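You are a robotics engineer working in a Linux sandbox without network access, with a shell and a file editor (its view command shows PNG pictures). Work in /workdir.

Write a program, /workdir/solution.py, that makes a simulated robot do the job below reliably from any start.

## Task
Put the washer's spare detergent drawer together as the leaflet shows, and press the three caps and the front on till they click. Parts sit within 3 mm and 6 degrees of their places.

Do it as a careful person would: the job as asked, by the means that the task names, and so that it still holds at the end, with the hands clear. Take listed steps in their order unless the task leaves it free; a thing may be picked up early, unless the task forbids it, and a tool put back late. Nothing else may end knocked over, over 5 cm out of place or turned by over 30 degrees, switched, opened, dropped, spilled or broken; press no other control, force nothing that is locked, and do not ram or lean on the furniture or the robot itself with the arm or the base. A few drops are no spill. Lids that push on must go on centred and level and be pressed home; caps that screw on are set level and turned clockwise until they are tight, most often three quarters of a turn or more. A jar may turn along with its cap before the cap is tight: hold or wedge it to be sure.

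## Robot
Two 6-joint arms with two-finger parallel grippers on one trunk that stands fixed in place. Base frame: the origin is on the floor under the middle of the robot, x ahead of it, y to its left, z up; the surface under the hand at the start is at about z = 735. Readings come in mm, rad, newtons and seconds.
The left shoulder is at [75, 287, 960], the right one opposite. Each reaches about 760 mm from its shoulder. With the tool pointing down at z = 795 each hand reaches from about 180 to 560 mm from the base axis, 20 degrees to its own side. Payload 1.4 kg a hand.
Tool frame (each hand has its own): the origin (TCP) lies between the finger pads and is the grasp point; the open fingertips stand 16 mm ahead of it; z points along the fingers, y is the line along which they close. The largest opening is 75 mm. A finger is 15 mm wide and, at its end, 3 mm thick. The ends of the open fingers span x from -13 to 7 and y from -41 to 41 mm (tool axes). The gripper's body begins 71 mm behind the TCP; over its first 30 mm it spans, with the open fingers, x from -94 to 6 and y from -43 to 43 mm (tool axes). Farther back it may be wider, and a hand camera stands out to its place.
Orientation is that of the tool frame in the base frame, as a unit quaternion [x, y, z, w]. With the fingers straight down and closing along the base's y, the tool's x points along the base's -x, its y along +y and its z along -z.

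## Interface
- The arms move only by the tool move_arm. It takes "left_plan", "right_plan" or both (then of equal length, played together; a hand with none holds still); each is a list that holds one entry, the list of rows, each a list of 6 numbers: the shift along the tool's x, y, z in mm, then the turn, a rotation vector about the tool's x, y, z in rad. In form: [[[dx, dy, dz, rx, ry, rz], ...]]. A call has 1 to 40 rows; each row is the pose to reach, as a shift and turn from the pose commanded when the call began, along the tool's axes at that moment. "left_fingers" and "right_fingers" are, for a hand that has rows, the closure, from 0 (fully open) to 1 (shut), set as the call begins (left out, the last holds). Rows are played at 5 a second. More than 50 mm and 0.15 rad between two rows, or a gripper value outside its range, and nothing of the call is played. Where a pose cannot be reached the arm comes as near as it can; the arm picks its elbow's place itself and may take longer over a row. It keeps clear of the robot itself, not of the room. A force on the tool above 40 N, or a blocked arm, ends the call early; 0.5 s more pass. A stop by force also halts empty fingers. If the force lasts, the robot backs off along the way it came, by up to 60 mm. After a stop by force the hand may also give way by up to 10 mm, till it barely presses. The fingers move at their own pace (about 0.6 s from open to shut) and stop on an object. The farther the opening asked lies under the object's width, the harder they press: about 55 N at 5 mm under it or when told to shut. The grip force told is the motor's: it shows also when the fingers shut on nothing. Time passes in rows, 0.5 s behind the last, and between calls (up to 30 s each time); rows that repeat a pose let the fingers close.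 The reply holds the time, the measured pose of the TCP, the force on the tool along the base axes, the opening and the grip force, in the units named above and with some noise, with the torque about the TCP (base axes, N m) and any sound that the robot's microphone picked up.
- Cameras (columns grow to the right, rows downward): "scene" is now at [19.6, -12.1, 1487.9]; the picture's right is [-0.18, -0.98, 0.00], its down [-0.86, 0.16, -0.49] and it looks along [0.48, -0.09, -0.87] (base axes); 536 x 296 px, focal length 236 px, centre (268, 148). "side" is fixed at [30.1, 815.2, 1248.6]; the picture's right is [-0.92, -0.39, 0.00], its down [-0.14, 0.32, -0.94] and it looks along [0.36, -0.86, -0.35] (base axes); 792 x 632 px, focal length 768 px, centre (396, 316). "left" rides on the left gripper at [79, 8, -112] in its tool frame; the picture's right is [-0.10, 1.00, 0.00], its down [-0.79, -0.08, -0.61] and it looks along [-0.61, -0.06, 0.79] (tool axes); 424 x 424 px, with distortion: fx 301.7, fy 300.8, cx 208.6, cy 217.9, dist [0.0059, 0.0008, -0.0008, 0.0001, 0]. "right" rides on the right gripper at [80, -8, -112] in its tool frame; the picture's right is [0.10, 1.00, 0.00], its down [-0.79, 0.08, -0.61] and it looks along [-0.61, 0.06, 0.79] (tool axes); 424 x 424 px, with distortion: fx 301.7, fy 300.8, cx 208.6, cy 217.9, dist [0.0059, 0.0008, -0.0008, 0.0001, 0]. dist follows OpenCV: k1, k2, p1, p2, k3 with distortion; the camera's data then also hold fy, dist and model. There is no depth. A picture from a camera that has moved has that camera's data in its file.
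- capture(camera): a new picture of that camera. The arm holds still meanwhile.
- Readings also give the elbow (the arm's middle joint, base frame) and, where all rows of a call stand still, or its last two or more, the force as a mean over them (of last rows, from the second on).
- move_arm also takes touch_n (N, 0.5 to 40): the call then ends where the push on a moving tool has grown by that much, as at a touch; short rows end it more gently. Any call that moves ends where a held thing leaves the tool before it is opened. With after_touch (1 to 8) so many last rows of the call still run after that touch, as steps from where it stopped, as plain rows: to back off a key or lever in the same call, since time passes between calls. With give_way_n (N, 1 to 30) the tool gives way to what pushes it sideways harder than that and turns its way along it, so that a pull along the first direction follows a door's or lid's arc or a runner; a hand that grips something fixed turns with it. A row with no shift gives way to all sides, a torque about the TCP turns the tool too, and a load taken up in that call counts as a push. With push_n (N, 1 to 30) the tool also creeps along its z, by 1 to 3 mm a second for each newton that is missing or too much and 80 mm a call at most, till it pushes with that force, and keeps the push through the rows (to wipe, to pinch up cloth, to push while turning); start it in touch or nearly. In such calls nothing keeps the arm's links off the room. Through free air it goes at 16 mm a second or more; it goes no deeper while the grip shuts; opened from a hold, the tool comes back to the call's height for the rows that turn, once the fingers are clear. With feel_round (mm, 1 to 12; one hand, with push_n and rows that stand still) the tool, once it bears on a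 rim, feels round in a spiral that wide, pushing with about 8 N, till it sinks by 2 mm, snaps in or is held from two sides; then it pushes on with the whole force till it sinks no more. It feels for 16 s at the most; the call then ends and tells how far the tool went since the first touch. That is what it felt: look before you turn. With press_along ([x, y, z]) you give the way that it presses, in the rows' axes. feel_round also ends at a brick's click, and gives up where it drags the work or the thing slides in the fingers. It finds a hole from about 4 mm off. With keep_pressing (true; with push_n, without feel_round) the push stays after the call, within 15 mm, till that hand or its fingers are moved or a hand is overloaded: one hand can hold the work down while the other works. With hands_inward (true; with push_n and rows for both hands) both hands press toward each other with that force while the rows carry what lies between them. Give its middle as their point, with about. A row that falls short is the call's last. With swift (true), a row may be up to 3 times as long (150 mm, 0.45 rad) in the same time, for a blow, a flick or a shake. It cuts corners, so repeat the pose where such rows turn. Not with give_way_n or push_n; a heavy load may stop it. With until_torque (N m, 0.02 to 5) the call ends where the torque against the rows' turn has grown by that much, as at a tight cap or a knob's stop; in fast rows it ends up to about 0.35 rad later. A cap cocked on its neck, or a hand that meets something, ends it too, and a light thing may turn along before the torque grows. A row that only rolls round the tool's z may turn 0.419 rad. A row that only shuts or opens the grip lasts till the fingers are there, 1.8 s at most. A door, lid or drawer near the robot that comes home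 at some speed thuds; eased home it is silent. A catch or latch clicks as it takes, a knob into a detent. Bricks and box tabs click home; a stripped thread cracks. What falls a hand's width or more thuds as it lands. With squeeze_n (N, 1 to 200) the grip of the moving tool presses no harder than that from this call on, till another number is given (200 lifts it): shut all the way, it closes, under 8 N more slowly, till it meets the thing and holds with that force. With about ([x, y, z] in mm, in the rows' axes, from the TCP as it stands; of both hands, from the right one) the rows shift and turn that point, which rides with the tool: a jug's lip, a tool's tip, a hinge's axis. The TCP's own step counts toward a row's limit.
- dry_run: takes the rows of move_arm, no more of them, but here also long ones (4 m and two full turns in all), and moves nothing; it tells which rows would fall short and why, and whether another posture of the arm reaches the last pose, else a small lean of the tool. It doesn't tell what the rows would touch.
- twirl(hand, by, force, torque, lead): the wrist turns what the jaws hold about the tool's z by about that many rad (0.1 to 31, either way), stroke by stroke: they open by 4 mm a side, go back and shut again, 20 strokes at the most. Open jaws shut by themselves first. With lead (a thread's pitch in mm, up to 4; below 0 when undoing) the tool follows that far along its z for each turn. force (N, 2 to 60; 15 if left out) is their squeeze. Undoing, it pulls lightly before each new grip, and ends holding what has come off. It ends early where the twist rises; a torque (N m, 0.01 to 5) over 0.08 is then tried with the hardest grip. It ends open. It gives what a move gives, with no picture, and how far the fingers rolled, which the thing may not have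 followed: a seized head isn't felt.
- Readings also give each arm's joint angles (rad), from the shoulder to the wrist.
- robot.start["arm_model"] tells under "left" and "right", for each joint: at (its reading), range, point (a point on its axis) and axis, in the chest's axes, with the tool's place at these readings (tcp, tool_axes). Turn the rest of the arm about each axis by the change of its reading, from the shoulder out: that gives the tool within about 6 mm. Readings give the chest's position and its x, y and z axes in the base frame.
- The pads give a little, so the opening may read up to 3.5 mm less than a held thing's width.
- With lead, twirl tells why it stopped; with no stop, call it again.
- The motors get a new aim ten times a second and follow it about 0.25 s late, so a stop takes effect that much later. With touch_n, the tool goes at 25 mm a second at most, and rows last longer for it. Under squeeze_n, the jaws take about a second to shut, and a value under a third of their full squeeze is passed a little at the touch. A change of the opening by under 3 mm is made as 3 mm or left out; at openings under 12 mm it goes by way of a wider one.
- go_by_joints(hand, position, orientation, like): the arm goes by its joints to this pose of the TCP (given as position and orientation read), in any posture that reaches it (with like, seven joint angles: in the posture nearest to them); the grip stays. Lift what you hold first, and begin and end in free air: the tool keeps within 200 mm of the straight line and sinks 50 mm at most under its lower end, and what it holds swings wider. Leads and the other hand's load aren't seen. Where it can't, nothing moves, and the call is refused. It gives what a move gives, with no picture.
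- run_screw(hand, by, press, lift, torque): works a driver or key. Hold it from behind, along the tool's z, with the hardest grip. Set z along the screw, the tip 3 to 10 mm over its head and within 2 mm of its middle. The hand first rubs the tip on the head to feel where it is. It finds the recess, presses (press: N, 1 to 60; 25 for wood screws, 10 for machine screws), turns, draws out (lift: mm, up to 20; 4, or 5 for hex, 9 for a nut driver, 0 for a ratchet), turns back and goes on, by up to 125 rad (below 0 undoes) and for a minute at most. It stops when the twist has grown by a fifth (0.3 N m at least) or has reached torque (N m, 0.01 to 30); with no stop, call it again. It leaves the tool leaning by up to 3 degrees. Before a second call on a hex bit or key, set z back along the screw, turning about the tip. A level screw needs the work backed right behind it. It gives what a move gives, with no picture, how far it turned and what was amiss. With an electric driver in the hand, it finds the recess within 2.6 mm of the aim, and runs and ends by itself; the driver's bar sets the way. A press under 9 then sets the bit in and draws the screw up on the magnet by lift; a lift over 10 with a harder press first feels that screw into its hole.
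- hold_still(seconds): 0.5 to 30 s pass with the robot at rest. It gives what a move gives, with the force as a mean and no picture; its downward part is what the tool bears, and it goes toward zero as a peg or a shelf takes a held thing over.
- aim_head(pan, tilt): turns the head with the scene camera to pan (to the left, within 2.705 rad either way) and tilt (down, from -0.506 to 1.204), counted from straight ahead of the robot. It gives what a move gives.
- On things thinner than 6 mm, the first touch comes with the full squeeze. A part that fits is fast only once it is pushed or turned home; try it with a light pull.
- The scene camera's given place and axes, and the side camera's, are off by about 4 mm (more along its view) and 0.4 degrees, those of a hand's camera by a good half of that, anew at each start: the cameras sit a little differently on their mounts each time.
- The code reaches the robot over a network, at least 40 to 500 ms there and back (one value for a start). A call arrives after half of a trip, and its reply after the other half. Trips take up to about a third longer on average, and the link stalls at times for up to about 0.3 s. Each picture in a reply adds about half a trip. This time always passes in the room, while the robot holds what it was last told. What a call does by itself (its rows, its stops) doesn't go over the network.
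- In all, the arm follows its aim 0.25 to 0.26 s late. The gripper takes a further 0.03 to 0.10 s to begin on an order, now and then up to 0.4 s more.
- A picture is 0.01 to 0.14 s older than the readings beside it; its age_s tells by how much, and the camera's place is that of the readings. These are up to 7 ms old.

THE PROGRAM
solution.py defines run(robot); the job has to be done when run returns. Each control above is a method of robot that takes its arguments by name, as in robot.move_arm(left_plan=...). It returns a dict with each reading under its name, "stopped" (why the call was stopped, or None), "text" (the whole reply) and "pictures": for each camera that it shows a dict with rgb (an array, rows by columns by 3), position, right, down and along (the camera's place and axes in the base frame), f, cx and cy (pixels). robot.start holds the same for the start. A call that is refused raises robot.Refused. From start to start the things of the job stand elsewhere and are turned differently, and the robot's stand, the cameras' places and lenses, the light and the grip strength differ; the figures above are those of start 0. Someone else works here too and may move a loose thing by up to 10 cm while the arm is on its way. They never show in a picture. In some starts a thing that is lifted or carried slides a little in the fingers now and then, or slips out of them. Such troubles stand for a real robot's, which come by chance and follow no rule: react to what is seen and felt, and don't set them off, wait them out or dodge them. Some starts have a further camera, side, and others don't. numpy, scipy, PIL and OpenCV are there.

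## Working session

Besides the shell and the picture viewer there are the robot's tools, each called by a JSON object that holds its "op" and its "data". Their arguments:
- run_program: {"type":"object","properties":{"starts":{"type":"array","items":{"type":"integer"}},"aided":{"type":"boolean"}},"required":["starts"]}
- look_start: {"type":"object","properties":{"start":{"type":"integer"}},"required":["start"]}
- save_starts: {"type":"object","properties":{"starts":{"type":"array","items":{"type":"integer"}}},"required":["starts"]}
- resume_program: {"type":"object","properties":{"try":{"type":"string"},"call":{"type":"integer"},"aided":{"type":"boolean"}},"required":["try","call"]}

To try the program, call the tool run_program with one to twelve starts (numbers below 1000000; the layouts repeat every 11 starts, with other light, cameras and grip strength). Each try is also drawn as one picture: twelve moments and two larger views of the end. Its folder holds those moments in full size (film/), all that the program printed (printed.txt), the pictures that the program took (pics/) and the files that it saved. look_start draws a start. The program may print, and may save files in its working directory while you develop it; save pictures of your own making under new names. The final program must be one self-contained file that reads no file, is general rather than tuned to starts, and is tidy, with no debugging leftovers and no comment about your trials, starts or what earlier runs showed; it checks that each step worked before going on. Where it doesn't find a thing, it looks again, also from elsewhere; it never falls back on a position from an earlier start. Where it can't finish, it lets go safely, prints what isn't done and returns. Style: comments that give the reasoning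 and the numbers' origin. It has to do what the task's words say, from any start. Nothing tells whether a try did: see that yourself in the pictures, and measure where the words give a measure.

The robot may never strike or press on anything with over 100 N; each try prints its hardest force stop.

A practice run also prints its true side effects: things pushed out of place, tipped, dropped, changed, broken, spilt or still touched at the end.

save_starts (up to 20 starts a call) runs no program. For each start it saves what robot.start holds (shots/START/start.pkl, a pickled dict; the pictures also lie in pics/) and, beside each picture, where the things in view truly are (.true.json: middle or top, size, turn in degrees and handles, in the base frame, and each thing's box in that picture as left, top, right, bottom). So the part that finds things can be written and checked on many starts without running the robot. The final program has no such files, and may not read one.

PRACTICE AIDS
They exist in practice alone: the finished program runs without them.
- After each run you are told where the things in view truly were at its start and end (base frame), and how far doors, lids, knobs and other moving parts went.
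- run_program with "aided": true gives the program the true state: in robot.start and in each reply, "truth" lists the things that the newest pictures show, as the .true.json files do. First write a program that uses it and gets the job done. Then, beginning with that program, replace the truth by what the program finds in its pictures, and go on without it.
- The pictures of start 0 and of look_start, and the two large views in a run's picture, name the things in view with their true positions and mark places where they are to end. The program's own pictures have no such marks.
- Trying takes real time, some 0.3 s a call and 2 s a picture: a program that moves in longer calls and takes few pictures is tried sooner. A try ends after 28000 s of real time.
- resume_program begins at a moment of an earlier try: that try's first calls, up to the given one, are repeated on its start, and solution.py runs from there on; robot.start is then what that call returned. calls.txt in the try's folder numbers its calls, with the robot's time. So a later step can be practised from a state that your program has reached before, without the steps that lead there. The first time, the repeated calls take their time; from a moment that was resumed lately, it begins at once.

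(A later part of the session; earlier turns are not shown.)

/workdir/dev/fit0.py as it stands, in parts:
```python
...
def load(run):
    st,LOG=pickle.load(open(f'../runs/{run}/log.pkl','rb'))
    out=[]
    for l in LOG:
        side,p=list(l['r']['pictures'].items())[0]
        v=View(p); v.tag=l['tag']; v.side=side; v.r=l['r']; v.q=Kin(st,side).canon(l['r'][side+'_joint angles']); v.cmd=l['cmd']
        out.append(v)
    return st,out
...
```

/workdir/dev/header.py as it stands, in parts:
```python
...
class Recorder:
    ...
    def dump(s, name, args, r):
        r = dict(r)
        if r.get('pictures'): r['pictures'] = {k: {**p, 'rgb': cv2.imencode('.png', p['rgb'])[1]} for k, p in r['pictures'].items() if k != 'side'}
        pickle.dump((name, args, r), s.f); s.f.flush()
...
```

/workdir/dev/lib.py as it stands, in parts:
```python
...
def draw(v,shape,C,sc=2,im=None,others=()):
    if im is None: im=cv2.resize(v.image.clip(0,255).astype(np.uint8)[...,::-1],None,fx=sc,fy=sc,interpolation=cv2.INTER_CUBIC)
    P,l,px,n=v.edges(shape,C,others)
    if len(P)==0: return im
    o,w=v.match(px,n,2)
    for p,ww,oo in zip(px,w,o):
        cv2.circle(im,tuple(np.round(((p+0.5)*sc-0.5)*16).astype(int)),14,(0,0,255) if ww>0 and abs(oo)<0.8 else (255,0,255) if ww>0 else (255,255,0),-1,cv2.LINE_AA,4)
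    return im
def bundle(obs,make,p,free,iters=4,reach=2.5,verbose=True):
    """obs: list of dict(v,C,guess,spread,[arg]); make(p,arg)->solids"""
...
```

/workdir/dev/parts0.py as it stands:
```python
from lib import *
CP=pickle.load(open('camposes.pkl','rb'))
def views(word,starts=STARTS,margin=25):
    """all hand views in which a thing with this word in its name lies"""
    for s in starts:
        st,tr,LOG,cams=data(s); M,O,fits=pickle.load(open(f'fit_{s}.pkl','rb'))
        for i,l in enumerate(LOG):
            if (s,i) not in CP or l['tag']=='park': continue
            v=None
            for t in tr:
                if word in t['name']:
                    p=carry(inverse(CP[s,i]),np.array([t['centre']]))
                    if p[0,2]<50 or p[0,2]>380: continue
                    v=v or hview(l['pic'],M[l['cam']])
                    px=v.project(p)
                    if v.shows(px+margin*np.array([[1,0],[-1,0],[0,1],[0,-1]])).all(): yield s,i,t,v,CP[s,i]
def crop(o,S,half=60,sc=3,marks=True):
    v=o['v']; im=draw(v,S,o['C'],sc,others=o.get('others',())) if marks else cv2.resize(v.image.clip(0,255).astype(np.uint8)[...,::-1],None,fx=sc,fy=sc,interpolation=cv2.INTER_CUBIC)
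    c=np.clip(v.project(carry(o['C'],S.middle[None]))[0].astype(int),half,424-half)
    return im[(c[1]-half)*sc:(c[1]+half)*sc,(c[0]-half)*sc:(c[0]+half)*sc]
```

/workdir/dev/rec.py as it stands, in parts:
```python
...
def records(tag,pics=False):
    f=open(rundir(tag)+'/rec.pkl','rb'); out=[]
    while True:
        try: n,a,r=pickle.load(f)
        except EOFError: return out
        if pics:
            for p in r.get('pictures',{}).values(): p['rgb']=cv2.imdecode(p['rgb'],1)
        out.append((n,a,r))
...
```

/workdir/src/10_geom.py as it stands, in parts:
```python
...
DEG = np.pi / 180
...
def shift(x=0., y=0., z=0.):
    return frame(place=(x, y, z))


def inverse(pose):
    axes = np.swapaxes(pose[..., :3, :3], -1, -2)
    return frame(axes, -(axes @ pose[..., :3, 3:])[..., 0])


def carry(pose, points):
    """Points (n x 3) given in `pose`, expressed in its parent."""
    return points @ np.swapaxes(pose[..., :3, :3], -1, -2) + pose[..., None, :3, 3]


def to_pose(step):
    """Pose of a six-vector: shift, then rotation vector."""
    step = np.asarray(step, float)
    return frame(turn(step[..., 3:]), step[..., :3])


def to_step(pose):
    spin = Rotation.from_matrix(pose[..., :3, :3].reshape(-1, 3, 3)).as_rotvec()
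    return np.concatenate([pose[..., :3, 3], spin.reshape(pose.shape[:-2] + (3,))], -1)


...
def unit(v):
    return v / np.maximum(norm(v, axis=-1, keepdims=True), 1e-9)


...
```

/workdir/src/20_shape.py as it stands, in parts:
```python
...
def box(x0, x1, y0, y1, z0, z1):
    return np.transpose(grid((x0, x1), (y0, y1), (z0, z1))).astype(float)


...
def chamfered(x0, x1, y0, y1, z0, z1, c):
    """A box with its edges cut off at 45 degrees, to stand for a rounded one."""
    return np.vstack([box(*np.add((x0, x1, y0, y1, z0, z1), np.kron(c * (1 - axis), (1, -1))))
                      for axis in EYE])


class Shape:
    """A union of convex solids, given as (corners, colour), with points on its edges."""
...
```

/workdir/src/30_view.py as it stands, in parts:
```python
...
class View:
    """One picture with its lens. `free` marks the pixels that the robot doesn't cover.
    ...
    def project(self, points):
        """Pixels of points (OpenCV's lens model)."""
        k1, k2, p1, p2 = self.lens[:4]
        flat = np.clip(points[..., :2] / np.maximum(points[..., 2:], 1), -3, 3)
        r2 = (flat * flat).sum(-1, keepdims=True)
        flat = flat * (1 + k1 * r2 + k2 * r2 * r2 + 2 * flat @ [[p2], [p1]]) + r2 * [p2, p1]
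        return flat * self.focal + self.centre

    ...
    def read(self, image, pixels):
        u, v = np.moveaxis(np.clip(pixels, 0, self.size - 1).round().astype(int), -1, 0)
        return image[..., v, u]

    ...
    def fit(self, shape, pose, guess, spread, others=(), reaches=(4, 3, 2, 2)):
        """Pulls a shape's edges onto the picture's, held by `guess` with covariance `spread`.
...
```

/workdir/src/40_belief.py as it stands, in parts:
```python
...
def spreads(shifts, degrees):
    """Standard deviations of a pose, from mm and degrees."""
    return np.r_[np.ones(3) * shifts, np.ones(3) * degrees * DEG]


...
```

```bash
cd /workdir/dev; export OMP_NUM_THREADS=1; cat > m_front2.py <<'E'
from parts0 import *
import rec
R=rec.records('10:8',True); sh=pickle.load(open('../runs/010_start8/shots.pkl','rb'))
p=dict(a=-13.3,b=13.3,W=71.7,H=52.7,z0=0.,px=-1.6,bz=34,ci=63.9,ty=52,tz=21.5,tx=-8.5,ta=-13.3,cz=0.,cW=71.7,s0=-4.1,s1=5.5,sy=60.3,hy=45,hx=20.7,h0=29.2,h1=38.8)
def make(p,arg=None):
    g=type('P',(),p)
    L=[box(g.px,g.b,-g.W,g.W,g.z0,g.H),box(g.a,g.b-2,-g.cW,g.cW,g.bz,g.H),box(g.a,g.px+1,g.ci,g.cW,g.cz,g.H),box(g.a,g.px+1,-g.cW,-g.ci,g.cz,g.H),box(g.ta,g.tx,-g.ty,g.ty,g.tz,g.bz+1)]
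    L=[(b,WHITE) for b in L]+[(box(g.s0,g.s1,-g.sy,g.sy,g.H-1,g.H+0.3),GREY),(chamfered(9,g.hx,-g.hy,g.hy,g.h0,g.h1,2),GREY)]
    return L
S=Shape(make(p),3); obs=[]
for c,yaw,h,C in sh:
    v=View(R[c][2]['pictures']['right']); v.free[240:]=0
    obs.append(dict(v=v,C=C,guess=C,spread=np.diag(spreads(1,0.4)**2),min=0.3))
def rect(o,origin,u,w,nu,nw,k=10):
    a,b=np.meshgrid(np.arange(nu*k)/k,np.arange(nw*k)/k)
    P=np.array(origin)+a[...,None]*u+b[...,None]*w
    px=o['v'].project(carry(o['C'],P.reshape(-1,3))).reshape(nw*k,nu*k,2).astype(np.float32)
    return cv2.remap(o['v'].image,px,None,cv2.INTER_CUBIC).clip(0,255).astype(np.uint8)[...,::-1].copy()
for fr in (['bz','ci','ty','tz','tx','px','cz'],['bz','ci','ty','tz','tx','px','cz','cW','ta','a']):
    q=bundle(obs,make,p,fr,6)
S=Shape(make(q),2)
ims=[draw(o['v'],S,o['C'],4)[:960,600:1120] for o in (obs[0],obs[3],obs[6],obs[7])]
cv2.imwrite('../m.png',np.hstack(ims))
for o in obs: print(inverse(o['C'])[:3,3],o['s'])
pickle.dump([o['C'] for o in obs],open('f2.pkl','wb'))
E
python3 m_front2.py
```

```text
Traceback (most recent call last):
  File "/workdir/dev/m_front2.py", line 13, in <module>
    obs.append(dict(v=v,C=C,guess=C,spread=np.diag(spreads(1,0.4)**2),min=0.3))
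                                                   ^^^^^^^
NameError: name 'spreads' is not defined
```

View /workdir/m.png

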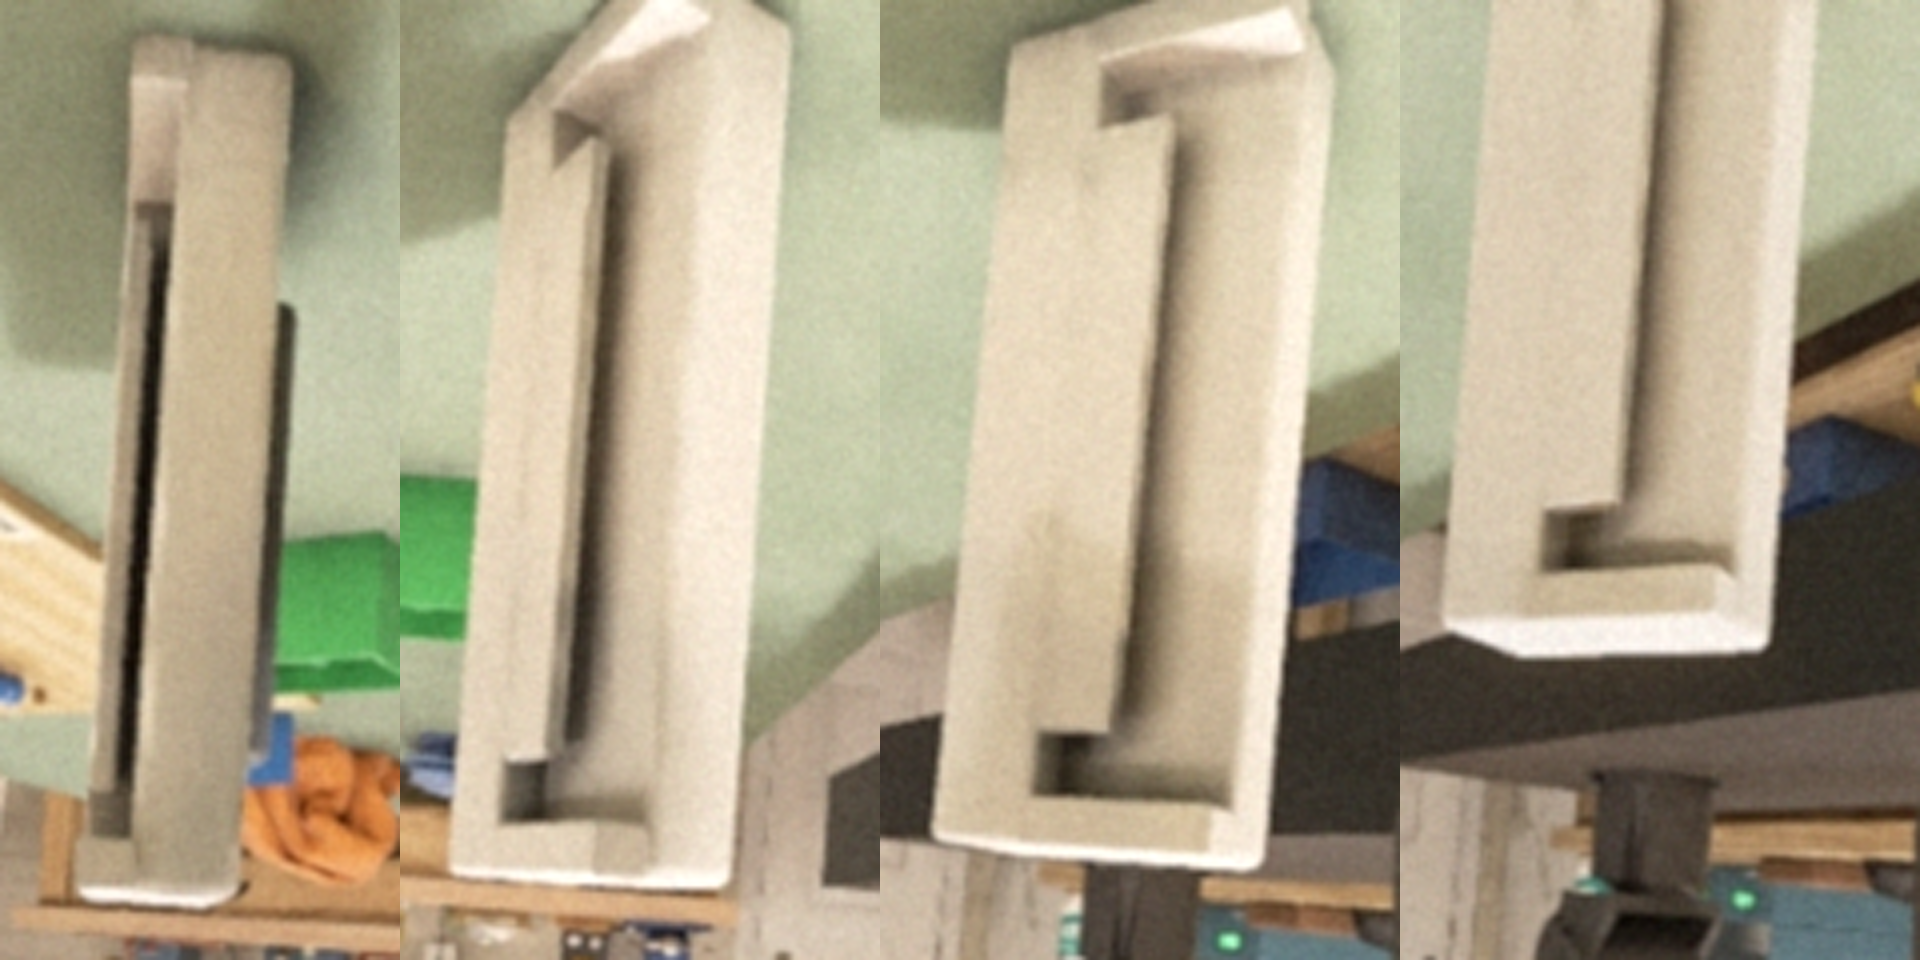

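```bash
cd /workdir/dev; export OMP_NUM_THREADS=1; sed -i 's/np.diag(spreads(1,0.4)\*\*2)/np.diag([1,1,1,.007,.007,.007])**2/' m_front2.py; python3 m_front2.py
```

```text
share 0.723 bz=32.98(0.14) ci=63.82(0.07) ty=52.37(0.09) tz=19.49(0.07) tx=-9.43(0.05) px=-3.67(0.07) cz=0.05(0.13)
share 0.674 bz=32.78(0.12) ci=63.79(0.08) ty=51.90(0.10) tz=19.91(0.08) tx=-9.17(0.07) px=-3.50(0.07) cz=-0.01(0.13) cW=71.55(0.06) ta=-12.79(0.07) a=-13.62(0.08)
[  -7.83   82.62 -202.25] 0.7352177837921341
[  -4.56  124.62 -190.57] 0.7136520590052737
[  -2.44  184.82 -181.29] 0.6022039143141762
[-111.14   82.04 -157.26] 0.6717320521663589
[-110.41  125.07 -158.66] 0.6972592907937927
[-108.26  183.99 -153.55] 0.6960980133324058
[-188.85   86.96  -72.07] 0.6332197230877126
[-188.99  121.95  -76.22] 0.6421676352577056
[-184.85  179.95  -74.21] 0.6755349983653072
```

View /workdir/m.png

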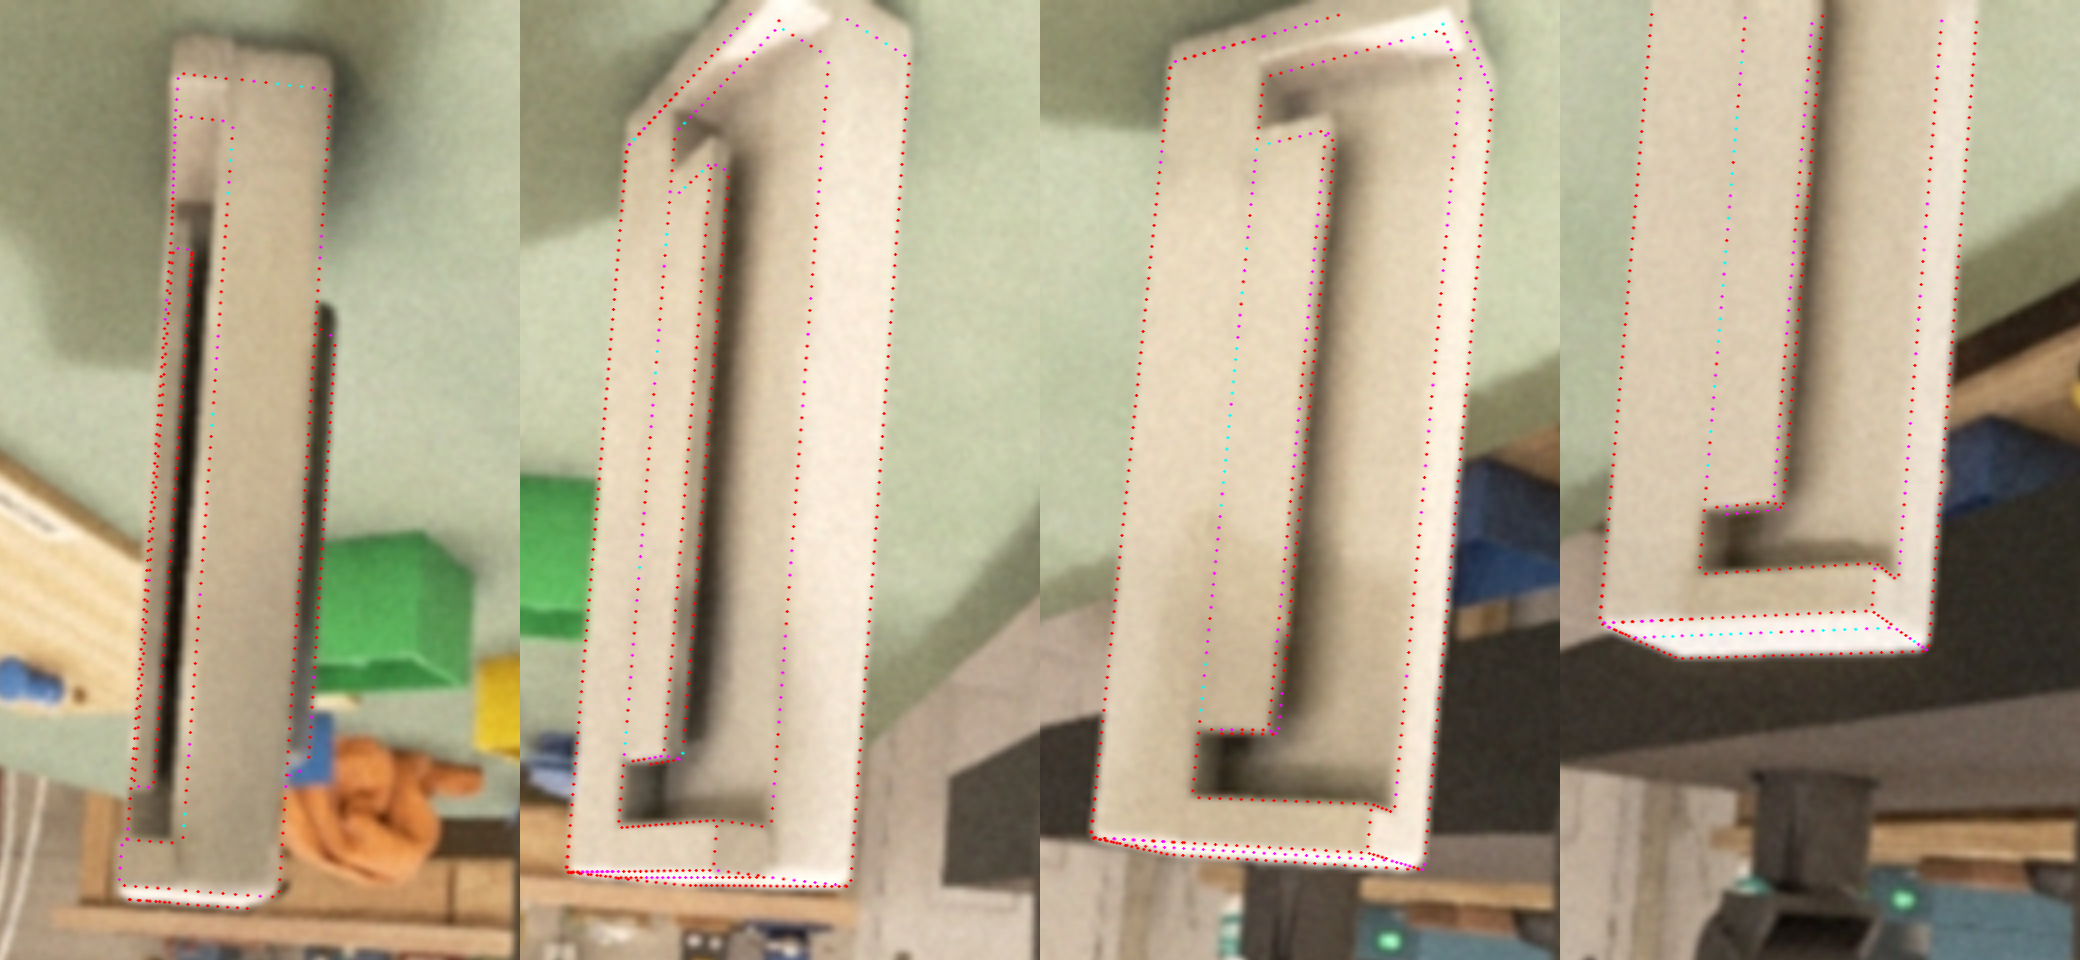

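```bash
cd /workdir/dev; export OMP_NUM_THREADS=1; python3 - <<'E'
s=open('m_front2.py').read()
s=s.replace("px=-1.6,bz=34,ci=63.9,ty=52,tz=21.5,tx=-8.5","px=-3.7,bz=33,ci=63.9,ty=52,tz=19.5,tx=-9.4")
s=s.replace("obs.append(dict(v=v,C=C,guess=C,spread=np.diag([1,1,1,.007,.007,.007])**2,min=0.3))","""sp=np.diag([15,15,15,.03,.03,.03])**2; rng=np.random.default_rng(0); best=(None,0)
    for k in range(40):
        e=unit(inverse(C)[:3,3]-(0,71,26)); r=v.fit(S,C@shift(*(e*rng.uniform(-5,20)))@to_pose(rng.normal(size=6)*[1,3,1,.01,.01,.01]),C,sp,reaches=(6,4,3,2,2))
        if r[1]>best[1]: best=r
    print(c,to_step(inverse(C)@best[0])/[1,1,1,DEG,DEG,DEG],best[1])
    obs.append(dict(v=v,C=best[0],guess=C,spread=sp,min=0.3))""")
s=s.replace("['bz','ci','ty','tz','tx','px','cz','cW','ta','a']","['bz','ci','ty','tz','tx','px','cz','a','H','W']").replace("-g.cW,g.cW","-g.W,g.W").replace("g.cW","g.W").replace("g.ta,","g.a,")
open('m_front2.py','w').write(s)
E
python3 m_front2.py
```

```text
518 [ 0.18  7.39  1.11  0.64 -0.36 -0.08] 0.732484660712381
520 [ 0.22 -0.58  1.72 -0.33 -0.35  0.09] 0.7466038937721207
522 [ 0.4  -2.07  3.91 -1.05 -0.23  0.16] 0.613672955616113
524 [-0.76 -0.21 -1.41  2.08 -0.03 -1.47] 0.7203055333051321
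526 [ 0.67 -0.34  0.79 -0.18 -0.33  0.09] 0.7743937145282406
528 [ 1.66 -1.1   1.92 -0.64 -0.65  0.54] 0.7893653518524575
530 [-2.15  0.01 -1.04  0.33  0.03 -0.91] 0.704897583192553
532 [-0.7   0.1  -0.27  0.12  0.2  -0.21] 0.7244099741649028
534 [-0.29  0.01 -0.13  0.05 -0.27 -0.32] 0.7528223351608538
share 0.731 bz=32.82(0.14) ci=63.91(0.06) ty=52.41(0.08) tz=19.30(0.08) tx=-9.50(0.05) px=-3.83(0.07) cz=-0.06(0.14)
share 0.734 bz=33.45(0.24) ci=65.93(0.40) ty=54.19(0.33) tz=19.75(0.14) tx=-9.89(0.18) px=-4.20(0.13) cz=0.08(0.15) a=-13.72(0.20) H=53.38(0.33) W=73.88(0.44)
[  -9.87   74.47 -208.14] 0.6980837012578655
[  -5.19  129.16 -194.45] 0.7293408867237215
[  -2.69  192.27 -184.2 ] 0.6132413712380116
[-116.91   76.19 -160.19] 0.7523382987064892
[-114.38  128.77 -158.72] 0.7855064738522144
[-111.14  190.64 -152.46] 0.7986960055951101
[-189.58   88.48  -72.42] 0.7419315914190021
[-189.88  124.29  -76.89] 0.7346234136267077
[-186.01  182.84  -74.18] 0.7511343966249135
```

View /workdir/m.png

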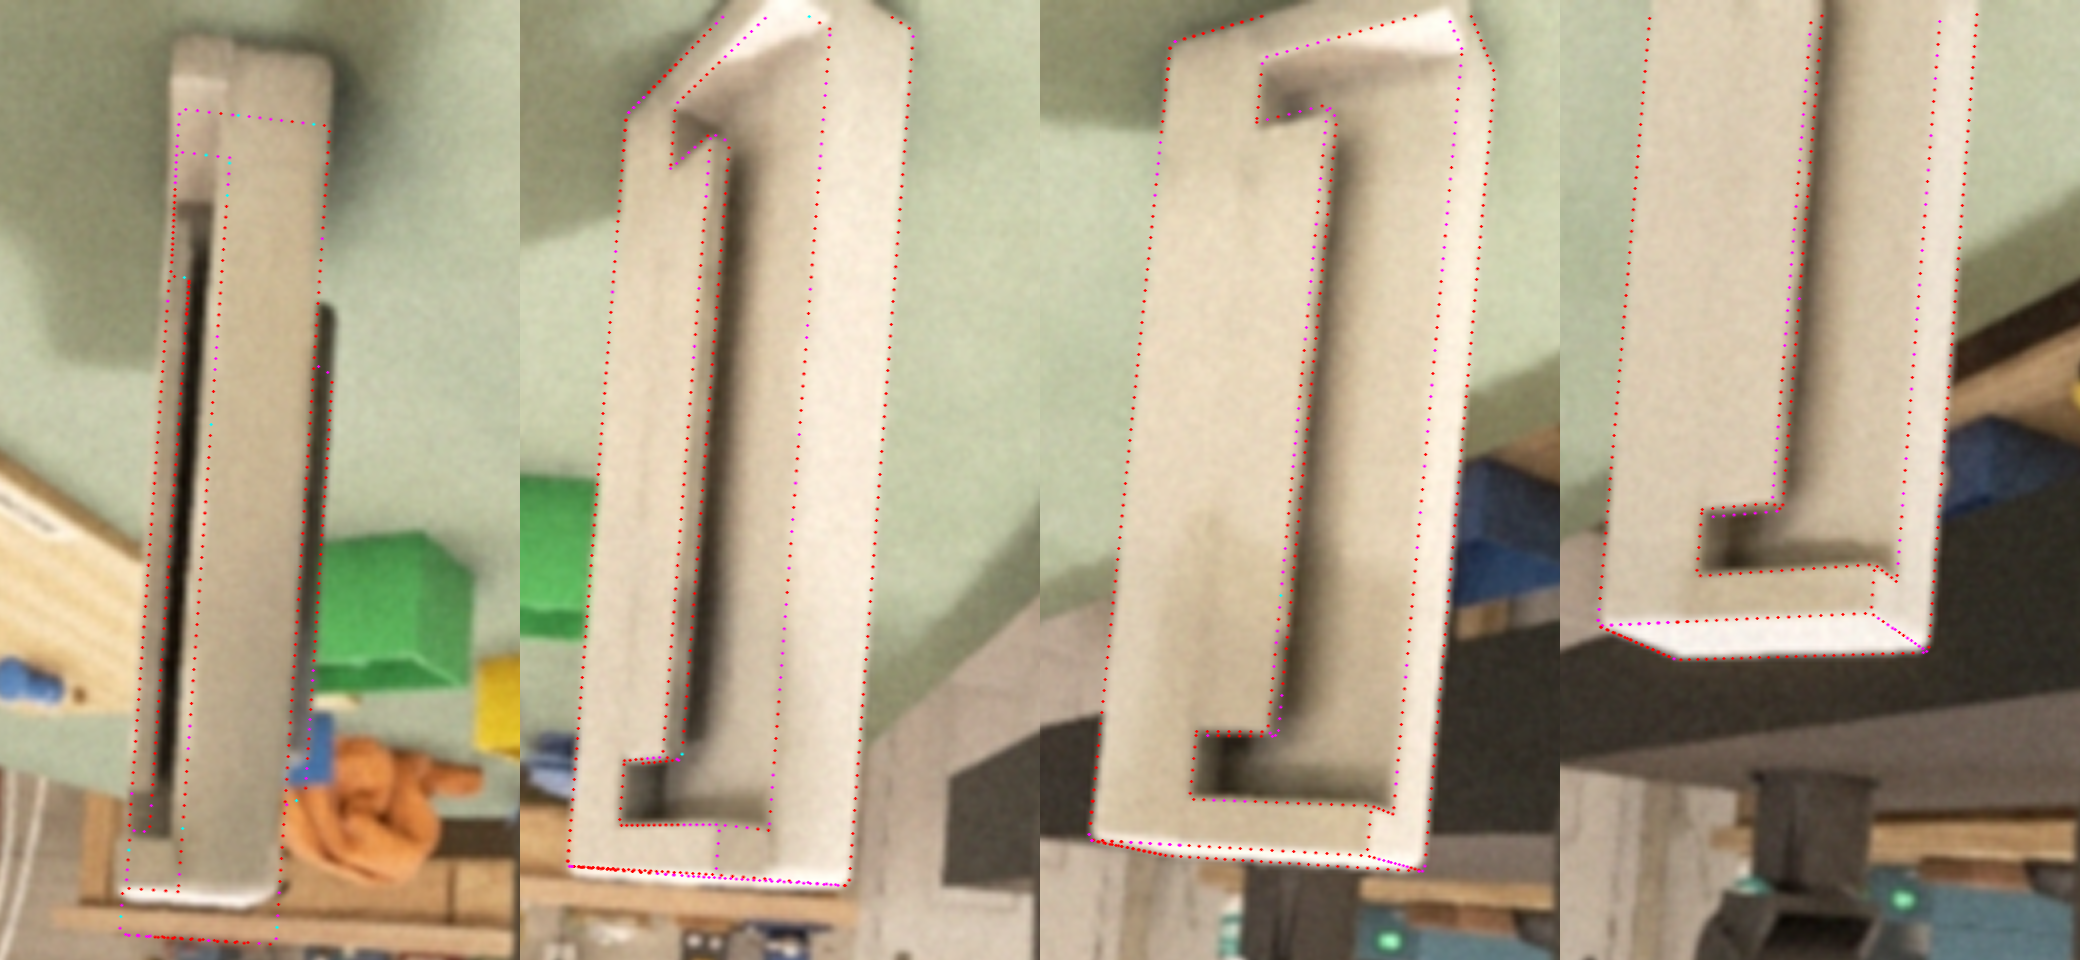

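```bash
cd /workdir; ls shots | head -30; python3 - <<'E'
import json,glob
for d in sorted(glob.glob('shots/*'),key=lambda s:int(s.split('/')[1])):
    fs=glob.glob(d+'/**/*scene*.true.json',recursive=True)
    j=json.load(open(fs[0])); j=j if isinstance(j,list) else j.get('things',j)
    print(d,[(t['name'],t['size']) for t in j if any(k in t['name'] for k in ('front','shell','green'))])
print([t for t in j if 'front' in t['name'] or 'shell' in t['name']])
E
```

```text
0
1
10
11
12
13
14
15
16
17
18
19
2
3
4
5
6
7
8
9
shots/0 [('detergent drawer shell', [240.0, 125.0, 36.0]), ('green insert', [70.0, 56.0, 46.0]), ('green siphon cap', [24.0, 24.0, 42.0]), ('drawer front', [34.0, 144.0, 53.0])]
shots/1 [('detergent drawer shell', [240.0, 125.0, 36.0]), ('green insert', [70.0, 56.0, 46.0]), ('green siphon cap', [24.0, 24.0, 42.0]), ('drawer front', [34.0, 144.0, 53.0])]
shots/2 [('detergent drawer shell', [240.0, 125.0, 36.0]), ('green insert', [70.0, 56.0, 46.0]), ('green siphon cap', [24.0, 24.0, 42.0]), ('drawer front', [34.0, 144.0, 53.0])]
shots/3 [('detergent drawer shell', [240.0, 125.0, 36.0]), ('green insert', [70.0, 56.0, 46.0]), ('green siphon cap', [24.0, 24.0, 42.0]), ('drawer front', [34.0, 144.0, 53.0])]
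shots/4 [('detergent drawer shell', [240.0, 125.0, 36.0]), ('green insert', [70.0, 56.0, 46.0]), ('green siphon cap', [24.0, 24.0, 42.0]), ('drawer front', [34.0, 144.0, 53.0])]
shots/5 [('detergent drawer shell', [240.0, 125.0, 36.0]), ('green insert', [70.0, 56.0, 46.0]), ('green siphon cap', [24.0, 24.0, 42.0]), ('drawer front', [34.0, 144.0, 53.0])]
shots/6 [('detergent drawer shell', [240.0, 125.0, 36.0]), ('green insert', [70.0, 56.0, 46.0]), ('green siphon cap', [24.0, 24.0, 42.0]), ('drawer front', [34.0, 144.0, 53.0])]
shots/7 [('detergent drawer shell', [240.0, 125.0, 36.0]), ('green insert', [70.0, 56.0, 46.0]), ('green siphon cap', [24.0, 24.0, 42.0]), ('drawer front', [34.0, 144.0, 53.0])]
shots/8 [('detergent drawer shell', [240.0, 125.0, 36.0]), ('green insert', [70.0, 56.0, 46.0]), ('green siphon cap', [24.0, 24.0, 42.0]), ('drawer front', [34.0, 144.0, 53.0])]
shots/9 [('detergent drawer shell', [240.0, 125.0, 36.0]), ('green insert', [70.0, 56.0, 46.0]), ('green siphon cap', [24.0, 24.0, 42.0]), ('drawer front', [34.0, 144.0, 53.0])]
shots/10 [('detergent drawer shell', [240.0, 125.0, 36.0]), ('green insert', [70.0, 56.0, 46.0]), ('green siphon cap', [24.0, 24.0, 42.0]), ('drawer front', [34.0, 144.0, 53.0])]
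shots/11 [('detergent drawer shell', [240.0, 125.0, 36.0]), ('green insert', [70.0, 56.0, 46.0]), ('green siphon cap', [24.0, 24.0, 42.0]), ('drawer front', [34.0, 144.0, 53.0])]
shots/12 [('detergent drawer shell', [240.0, 125.0, 36.0]), ('green insert', [70.0, 56.0, 46.0]), ('green siphon cap', [24.0, 24.0, 42.0]), ('drawer front', [34.0, 144.0, 53.0])]
shots/13 [('detergent drawer shell', [240.0, 125.0, 36.0]), ('green insert', [70.0, 56.0, 46.0]), ('green siphon cap', [24.0, 24.0, 42.0]), ('drawer front', [34.0, 144.0, 53.0])]
shots/14 [('detergent drawer shell', [240.0, 125.0, 36.0]), ('green insert', [70.0, 56.0, 46.0]), ('green siphon cap', [24.0, 24.0, 42.0]), ('drawer front', [34.0, 144.0, 53.0])]
shots/15 [('detergent drawer shell', [240.0, 125.0, 36.0]), ('green insert', [70.0, 56.0, 46.0]), ('green siphon cap', [24.0, 24.0, 42.0]), ('drawer front', [34.0, 144.0, 53.0])]
shots/16 [('detergent drawer shell', [240.0, 125.0, 36.0]), ('green insert', [70.0, 56.0, 46.0]), ('green siphon cap', [24.0, 24.0, 42.0]), ('drawer front', [34.0, 144.0, 53.0])]
shots/17 [('detergent drawer shell', [240.0, 125.0, 36.0]), ('green insert', [70.0, 56.0, 46.0]), ('green siphon cap', [24.0, 24.0, 42.0]), ('drawer front', [34.0, 144.0, 53.0])]
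shots/18 [('detergent drawer shell', [240.0, 125.0, 36.0]), ('green insert', [70.0, 56.0, 46.0]), ('green siphon cap', [24.0, 24.0, 42.0]), ('drawer front', [34.0, 144.0, 53.0])]
shots/19 [('detergent drawer shell', [240.0, 125.0, 36.0]), ('green insert', [70.0, 56.0, 46.0]), ('green siphon cap', [24.0, 24.0, 42.0]), ('drawer front', [34.0, 144.0, 53.0])]
[{'name': 'detergent drawer shell', 'centre': [588.0, 43.0, 762.0], 'size': [240.0, 125.0, 36.0], 'yaw': 74.0, 'tilt': 0, 'foot_top_z': [744.0, 780.0], 'box': [235, 104, 287, 141]}, {'name': 'drawer front', 'centre': [524.0, -155.0, 770.0], 'size': [34.0, 144.0, 53.0], 'yaw': -92.0, 'tilt': 0, 'foot_top_z': [744.0, 797.0], 'box': [297, 116, 308, 150]}]
```

```bash
cd /workdir/dev; export OMP_NUM_THREADS=1; cat > m_front3.py <<'E'
exec(open('m_front2.py').read().split('S=Shape(make(p),3)')[0])
print({k:v for k,v in R[518][2]['pictures']['right'].items() if k!='rgb'})
def pnp(c,C,P,px):
    v=View(R[c][2]['pictures']['right']); P=np.array(P,float); px=(np.array(px)+0.5)/4-0.5+(150,0)
    from scipy.optimize import least_squares
    r=least_squares(lambda s:(v.project(carry(C@to_pose(s),P))-px).ravel(),np.zeros(6))
    print(c,r.x/[1,1,1,DEG,DEG,DEG],r.fun); return C@to_pose(r.x)
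Cs={s[0]:s[3] for s in sh}
for c in Cs: print(c,R[c][2]['pictures']['right']['age_s'],R[c-1][2]['right_position'],inverse(Cs[c])[:3,3])
W=72
C=pnp(518,Cs[518],[(-13.3,-W,0),(13.3,-W,0),(-13.3,W,0),(13.3,W,0)],[(172,38),(333,55),(120,888),(281,893)])
S=Shape(make({**p,'W':72}),2); v=View(R[518][2]['pictures']['right']); v.free[240:]=0
ims=[draw(v,S,C,4)[:960,600:1120]]
for sd in(1,5):
    F,s,_=v.fit(S,C,C,np.diag([sd,sd,sd,.02,.02,.02])**2,reaches=(2,2,2)); print(s,to_step(inverse(C)@F)); ims.append(draw(v,S,F,4)[:960,600:1120])
cv2.imwrite('../m.png',np.hstack(ims))
E
python3 m_front3.py
```

```text
{'position': array([ 206.2, -232.7,  890.1]), 'right': array([-0.91,  0.4 , -0.1 ]), 'down': array([-0.09,  0.05,  0.99]), 'along': array([ 0.4 ,  0.91, -0.01]), 'f': 301.7, 'cx': 208.6, 'cy': 217.9, 'fy': 300.8, 'dist': array([ 0.01,  0.  , -0.  ,  0.  ,  0.  ]), 'model': 'radial', 'age_s': 0.037}
518 0.037 [261.3, -107.2, 884.1] [  -7.5    81.87 -203.02]
520 0.035 [263.4, -94.9, 929.1] [  -3.75  124.44 -191.48]
522 0.026 [267.0, -89.4, 974.0] [  -2.23  183.94 -181.93]
524 0.04 [304.8, -108.8, 882.6] [-110.74   81.8  -157.01]
526 0.018 [304.7, -110.2, 925.6] [-110.86  125.18 -157.69]
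528 0.022 [305.9, -105.0, 971.7] [-107.78  183.49 -152.69]
530 0.039 [348.3, -98.5, 883.8] [-188.51   86.85  -72.23]
532 0.045 [345.0, -103.0, 921.1] [-188.15  123.03  -76.2 ]
534 0.016 [342.7, -96.8, 968.5] [-183.24  181.27  -74.15]
518 [-0.65 -0.39 -5.79  1.46  0.22 -0.56] [ 0.58  0.03 -0.68 -0.15  0.09 -0.54  0.01  0.67]
0.6743219673368603 [ 0.43 -0.14  2.06  0.02 -0.01 -0.  ]
0.6804950242614667 [ 0.47 -0.17  2.55  0.02 -0.01 -0.  ]
```

View /workdir/m.png

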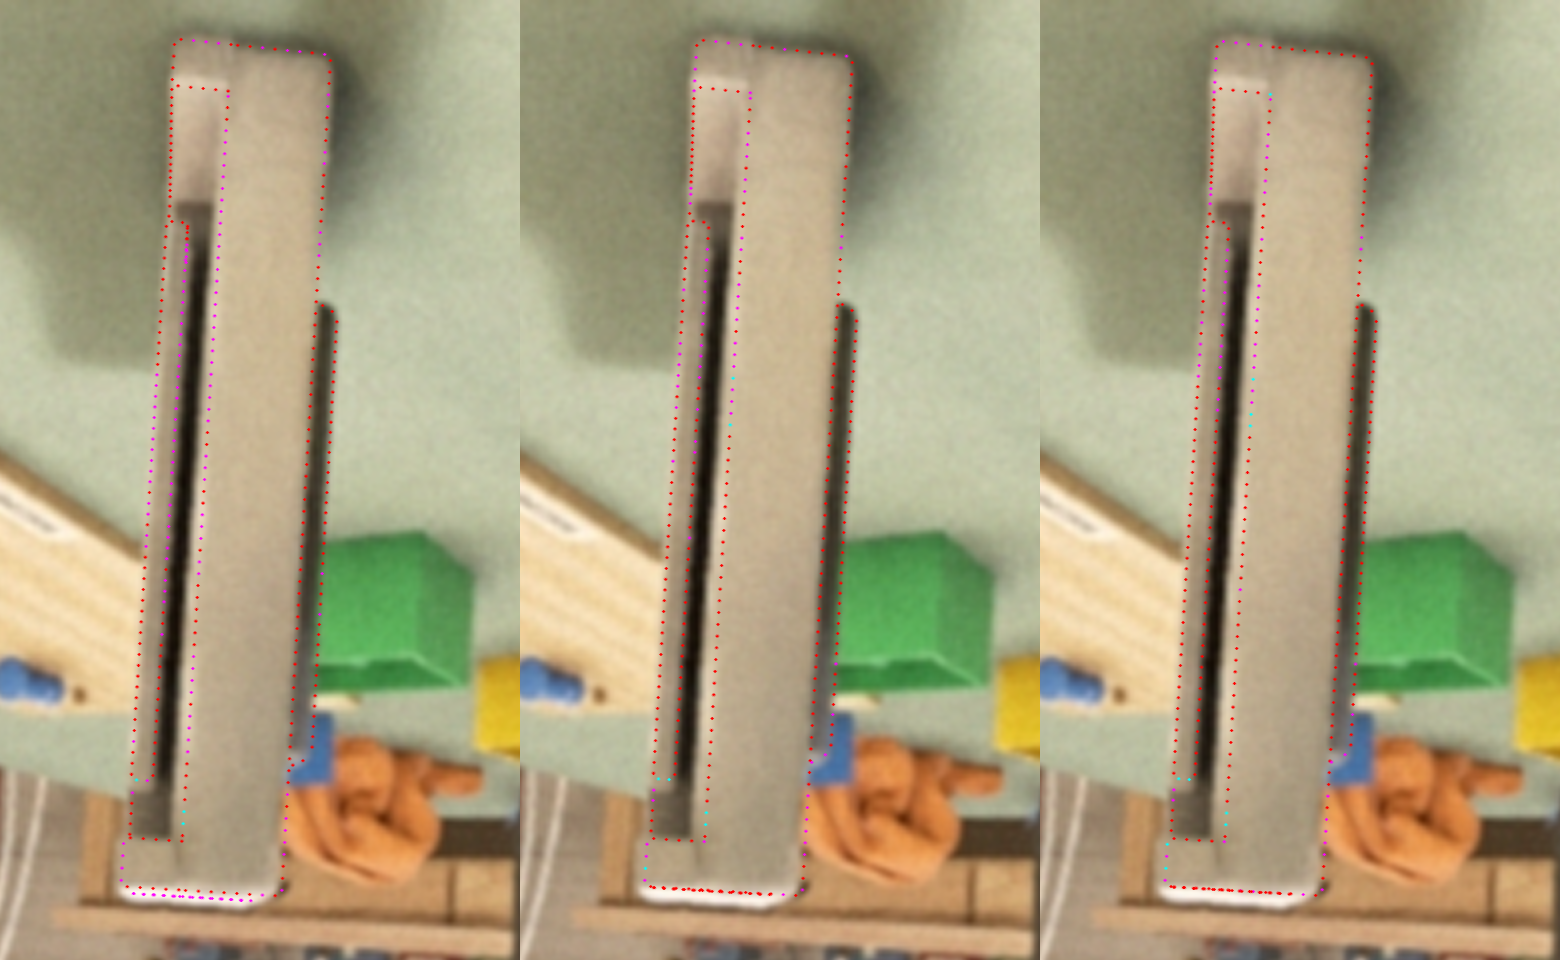

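```bash
cd /workdir/dev; export OMP_NUM_THREADS=1; cat >> m_front3.py <<'E'
import matplotlib
E
python3 -c "import matplotlib" 2>&1 | tail -1
cat > m_front4.py <<'E'
exec(open('m_front3.py').read().split('S=Shape(make({**p')[0])
v=View(R[518][2]['pictures']['right']); v.image=R[518][2]['pictures']['right']['rgb'].astype(np.float32)
print(inverse(C)[:3,3])
xs=np.arange(-16,23,0.4)
def prof(C,v,z,ys):
    P=np.array([[x,y,z] for x in xs for y in ys]); px=v.project(carry(C,P)).reshape(len(xs),len(ys),2).astype(np.float32)
    return cv2.remap(v.image,px,None,cv2.INTER_CUBIC).mean(1)
A=prof(C,v,0,np.arange(-30,10.)); B=prof(C,v,19.5,np.arange(-30,10.)); D=prof(C,v,0,np.arange(20,50.)); E=prof(C,v,0,np.arange(65,70.,0.3)); F=prof(C,v,0,np.arange(-70,-66.,0.3))
for x,a,b,d,e,f in zip(xs,A,B,D,E,F): print('%5.1f'%x,a.round().astype(int),b.round().astype(int),d.round().astype(int),e.round().astype(int),f.round().astype(int))
E
python3 m_front4.py | tail -99 | head -82
```

```text
ModuleNotFoundError: No module named 'matplotlib'
[  -6.86   77.14 -199.29]
-16.0 [179 182 151] [187 189 158] [231 211 169] [179 136  92] [124 123  96]
-15.6 [180 182 152] [187 189 158] [231 211 169] [166 125  83] [123 122  96]
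-15.2 [180 182 152] [187 188 158] [231 212 170] [159 123  84] [122 121  95]
-14.8 [180 182 152] [188 188 158] [232 212 171] [165 133  96] [120 119  93]
-14.4 [180 181 151] [191 190 160] [232 213 172] [175 147 113] [120 118  92]
-14.0 [181 181 151] [197 192 163] [233 214 174] [182 157 126] [125 120  93]
-13.6 [184 182 153] [201 194 165] [233 214 175] [184 161 131] [139 131 104]
-13.2 [190 185 156] [203 192 163] [230 211 175] [184 162 133] [156 145 118]
-12.8 [196 188 159] [198 183 154] [220 200 167] [183 162 133] [166 153 126]
-12.4 [196 184 155] [189 172 142] [203 183 152] [182 162 133] [172 156 128]
-12.0 [190 174 146] [180 161 132] [185 165 137] [181 161 131] [174 157 128]
-11.6 [180 163 134] [174 155 126] [173 154 127] [180 160 129] [176 158 130]
-11.2 [173 155 126] [171 152 124] [167 148 122] [180 159 129] [177 159 133]
-10.8 [170 152 123] [170 152 124] [165 147 122] [181 161 130] [177 158 133]
-10.4 [169 151 123] [169 152 124] [164 146 122] [183 162 131] [176 158 132]
-10.0 [168 151 124] [166 149 122] [159 142 119] [185 163 133] [177 160 133]
 -9.6 [163 146 121] [155 139 115] [148 132 111] [185 163 133] [178 160 134]
 -9.2 [149 134 111] [136 122 100] [127 112  94] [184 164 133] [177 160 134]
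 -8.8 [126 113  93] [109  96  78] [97 85 70] [183 164 132] [175 158 132]
 -8.4 [94 83 67] [78 68 53] [65 55 43] [182 162 130] [174 157 131]
 -8.0 [61 53 40] [50 42 31] [40 32 23] [182 162 130] [172 155 128]
 -7.6 [38 32 22] [33 26 17] [28 21 13] [183 163 131] [172 155 127]
 -7.2 [28 22 14] [25 20 12] [24 18 10] [183 163 131] [173 155 129]
 -6.8 [26 21 13] [24 19 12] [26 19 11] [181 161 130] [175 158 131]
 -6.4 [29 23 15] [27 21 13] [42 33 23] [180 161 130] [176 161 134]
 -6.0 [46 39 28] [43 36 26] [79 70 55] [179 160 129] [176 161 134]
 -5.6 [84 75 60] [76 68 54] [128 117  97] [176 157 127] [173 158 132]
 -5.2 [132 121 102] [121 110  92] [175 161 138] [172 153 124] [171 155 130]
 -4.8 [176 163 140] [163 150 129] [205 189 163] [166 147 119] [170 153 130]
 -4.4 [205 190 163] [196 181 156] [215 198 169] [159 140 112] [171 154 131]
 -4.0 [214 198 169] [211 196 168] [215 197 167] [157 138 110] [171 155 130]
 -3.6 [215 198 168] [216 199 170] [211 193 163] [161 142 113] [169 153 128]
 -3.2 [212 195 164] [214 197 167] [206 188 158] [164 146 116] [167 151 125]
 -2.8 [209 192 160] [211 194 163] [201 183 152] [167 148 119] [166 149 124]
 -2.4 [206 188 156] [207 190 159] [196 179 148] [169 150 122] [165 149 124]
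 -2.0 [204 187 154] [204 187 155] [194 176 146] [171 153 125] [167 150 125]
 -1.6 [204 186 153] [203 185 153] [193 175 145] [173 154 126] [169 153 127]
 -1.2 [203 186 153] [203 185 153] [192 174 144] [173 156 127] [172 156 130]
 -0.8 [203 185 152] [203 185 153] [192 174 145] [175 158 129] [176 159 133]
 -0.4 [203 184 151] [203 185 152] [191 173 144] [177 160 131] [178 162 135]
  0.0 [203 184 151] [202 184 151] [190 171 142] [177 160 132] [181 164 137]
  0.4 [203 184 151] [202 183 151] [189 170 141] [176 159 132] [182 165 137]
  0.8 [203 184 151] [201 182 150] [189 171 142] [175 158 131] [183 166 138]
  1.2 [203 184 151] [201 183 150] [189 171 142] [174 158 130] [182 166 138]
  1.6 [203 184 151] [202 183 150] [189 171 142] [174 159 131] [179 163 136]
  2.0 [204 184 151] [202 183 151] [187 170 140] [173 158 130] [177 161 134]
  2.4 [204 185 151] [203 183 151] [187 169 140] [172 156 129] [178 161 135]
  2.8 [204 185 151] [203 183 151] [188 169 140] [170 155 127] [179 161 135]
  3.2 [203 184 150] [203 184 151] [188 169 141] [169 154 127] [180 161 136]
  3.6 [202 183 150] [203 184 151] [187 168 140] [169 154 127] [181 162 136]
  4.0 [202 183 149] [202 184 150] [186 168 139] [170 154 128] [180 163 136]
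  4.4 [202 182 149] [202 183 150] [185 167 139] [171 154 127] [179 162 135]
  4.8 [202 182 149] [201 182 149] [184 166 138] [171 154 128] [178 159 134]
  5.2 [201 182 148] [201 181 149] [182 165 137] [171 155 129] [177 158 134]
  5.6 [201 182 148] [201 181 148] [181 164 137] [171 154 128] [175 157 132]
  6.0 [201 183 148] [201 181 148] [180 163 137] [169 153 126] [173 156 130]
  6.4 [201 182 148] [201 182 148] [179 163 136] [166 151 125] [174 156 130]
  6.8 [201 182 148] [201 182 148] [179 162 136] [166 151 124] [174 156 129]
  7.2 [201 182 148] [200 181 148] [179 162 136] [167 152 125] [174 156 130]
  7.6 [202 183 149] [200 181 148] [179 162 136] [167 151 125] [174 156 130]
  8.0 [201 182 148] [200 181 148] [178 162 135] [167 151 124] [173 156 130]
  8.4 [201 182 148] [199 180 148] [178 161 135] [167 152 124] [171 155 128]
  8.8 [201 182 148] [200 180 148] [177 160 134] [170 154 128] [169 154 126]
  9.2 [201 182 148] [199 180 147] [177 160 134] [171 155 129] [169 154 126]
  9.6 [201 182 148] [199 180 147] [176 160 133] [169 153 127] [170 155 126]
 10.0 [201 182 148] [199 180 147] [176 159 133] [170 154 129] [169 153 125]
 10.4 [200 180 147] [199 180 147] [176 159 132] [175 158 134] [166 150 124]
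 10.8 [199 179 146] [199 179 147] [175 158 131] [181 163 138] [161 146 120]
 11.2 [197 176 144] [199 180 147] [174 157 130] [186 167 141] [156 142 115]
 11.6 [194 173 141] [198 179 147] [172 155 128] [188 168 142] [153 138 111]
 12.0 [190 171 139] [198 179 146] [169 153 127] [190 168 141] [151 135 109]
 12.4 [184 166 135] [197 177 145] [163 148 124] [188 163 134] [149 134 109]
 12.8 [172 156 128] [195 175 144] [150 137 116] [179 151 119] [144 131 108]
 13.2 [149 136 109] [192 172 141] [131 119 102] [170 137 102] [139 126 106]
 13.6 [118 107  84] [189 169 139] [111 101  88] [165 128  91] [120 110  90]
 14.0 [88 79 60] [184 166 136] [98 90 80] [166 125  85] [98 90 71]
 14.4 [71 64 47] [178 161 132] [94 87 79] [172 129  87] [80 76 59]
 14.8 [67 61 45] [163 149 122] [94 89 82] [181 137  93] [73 71 57]
 15.2 [68 63 48] [139 126 102] [95 92 85] [190 144  98] [72 71 58]
 15.6 [71 67 52] [109  98  77] [97 97 88] [194 147 101] [72 73 59]
 16.0 [83 80 63] [82 73 54] [ 99 106  93] [198 150 102] [71 73 57]
```

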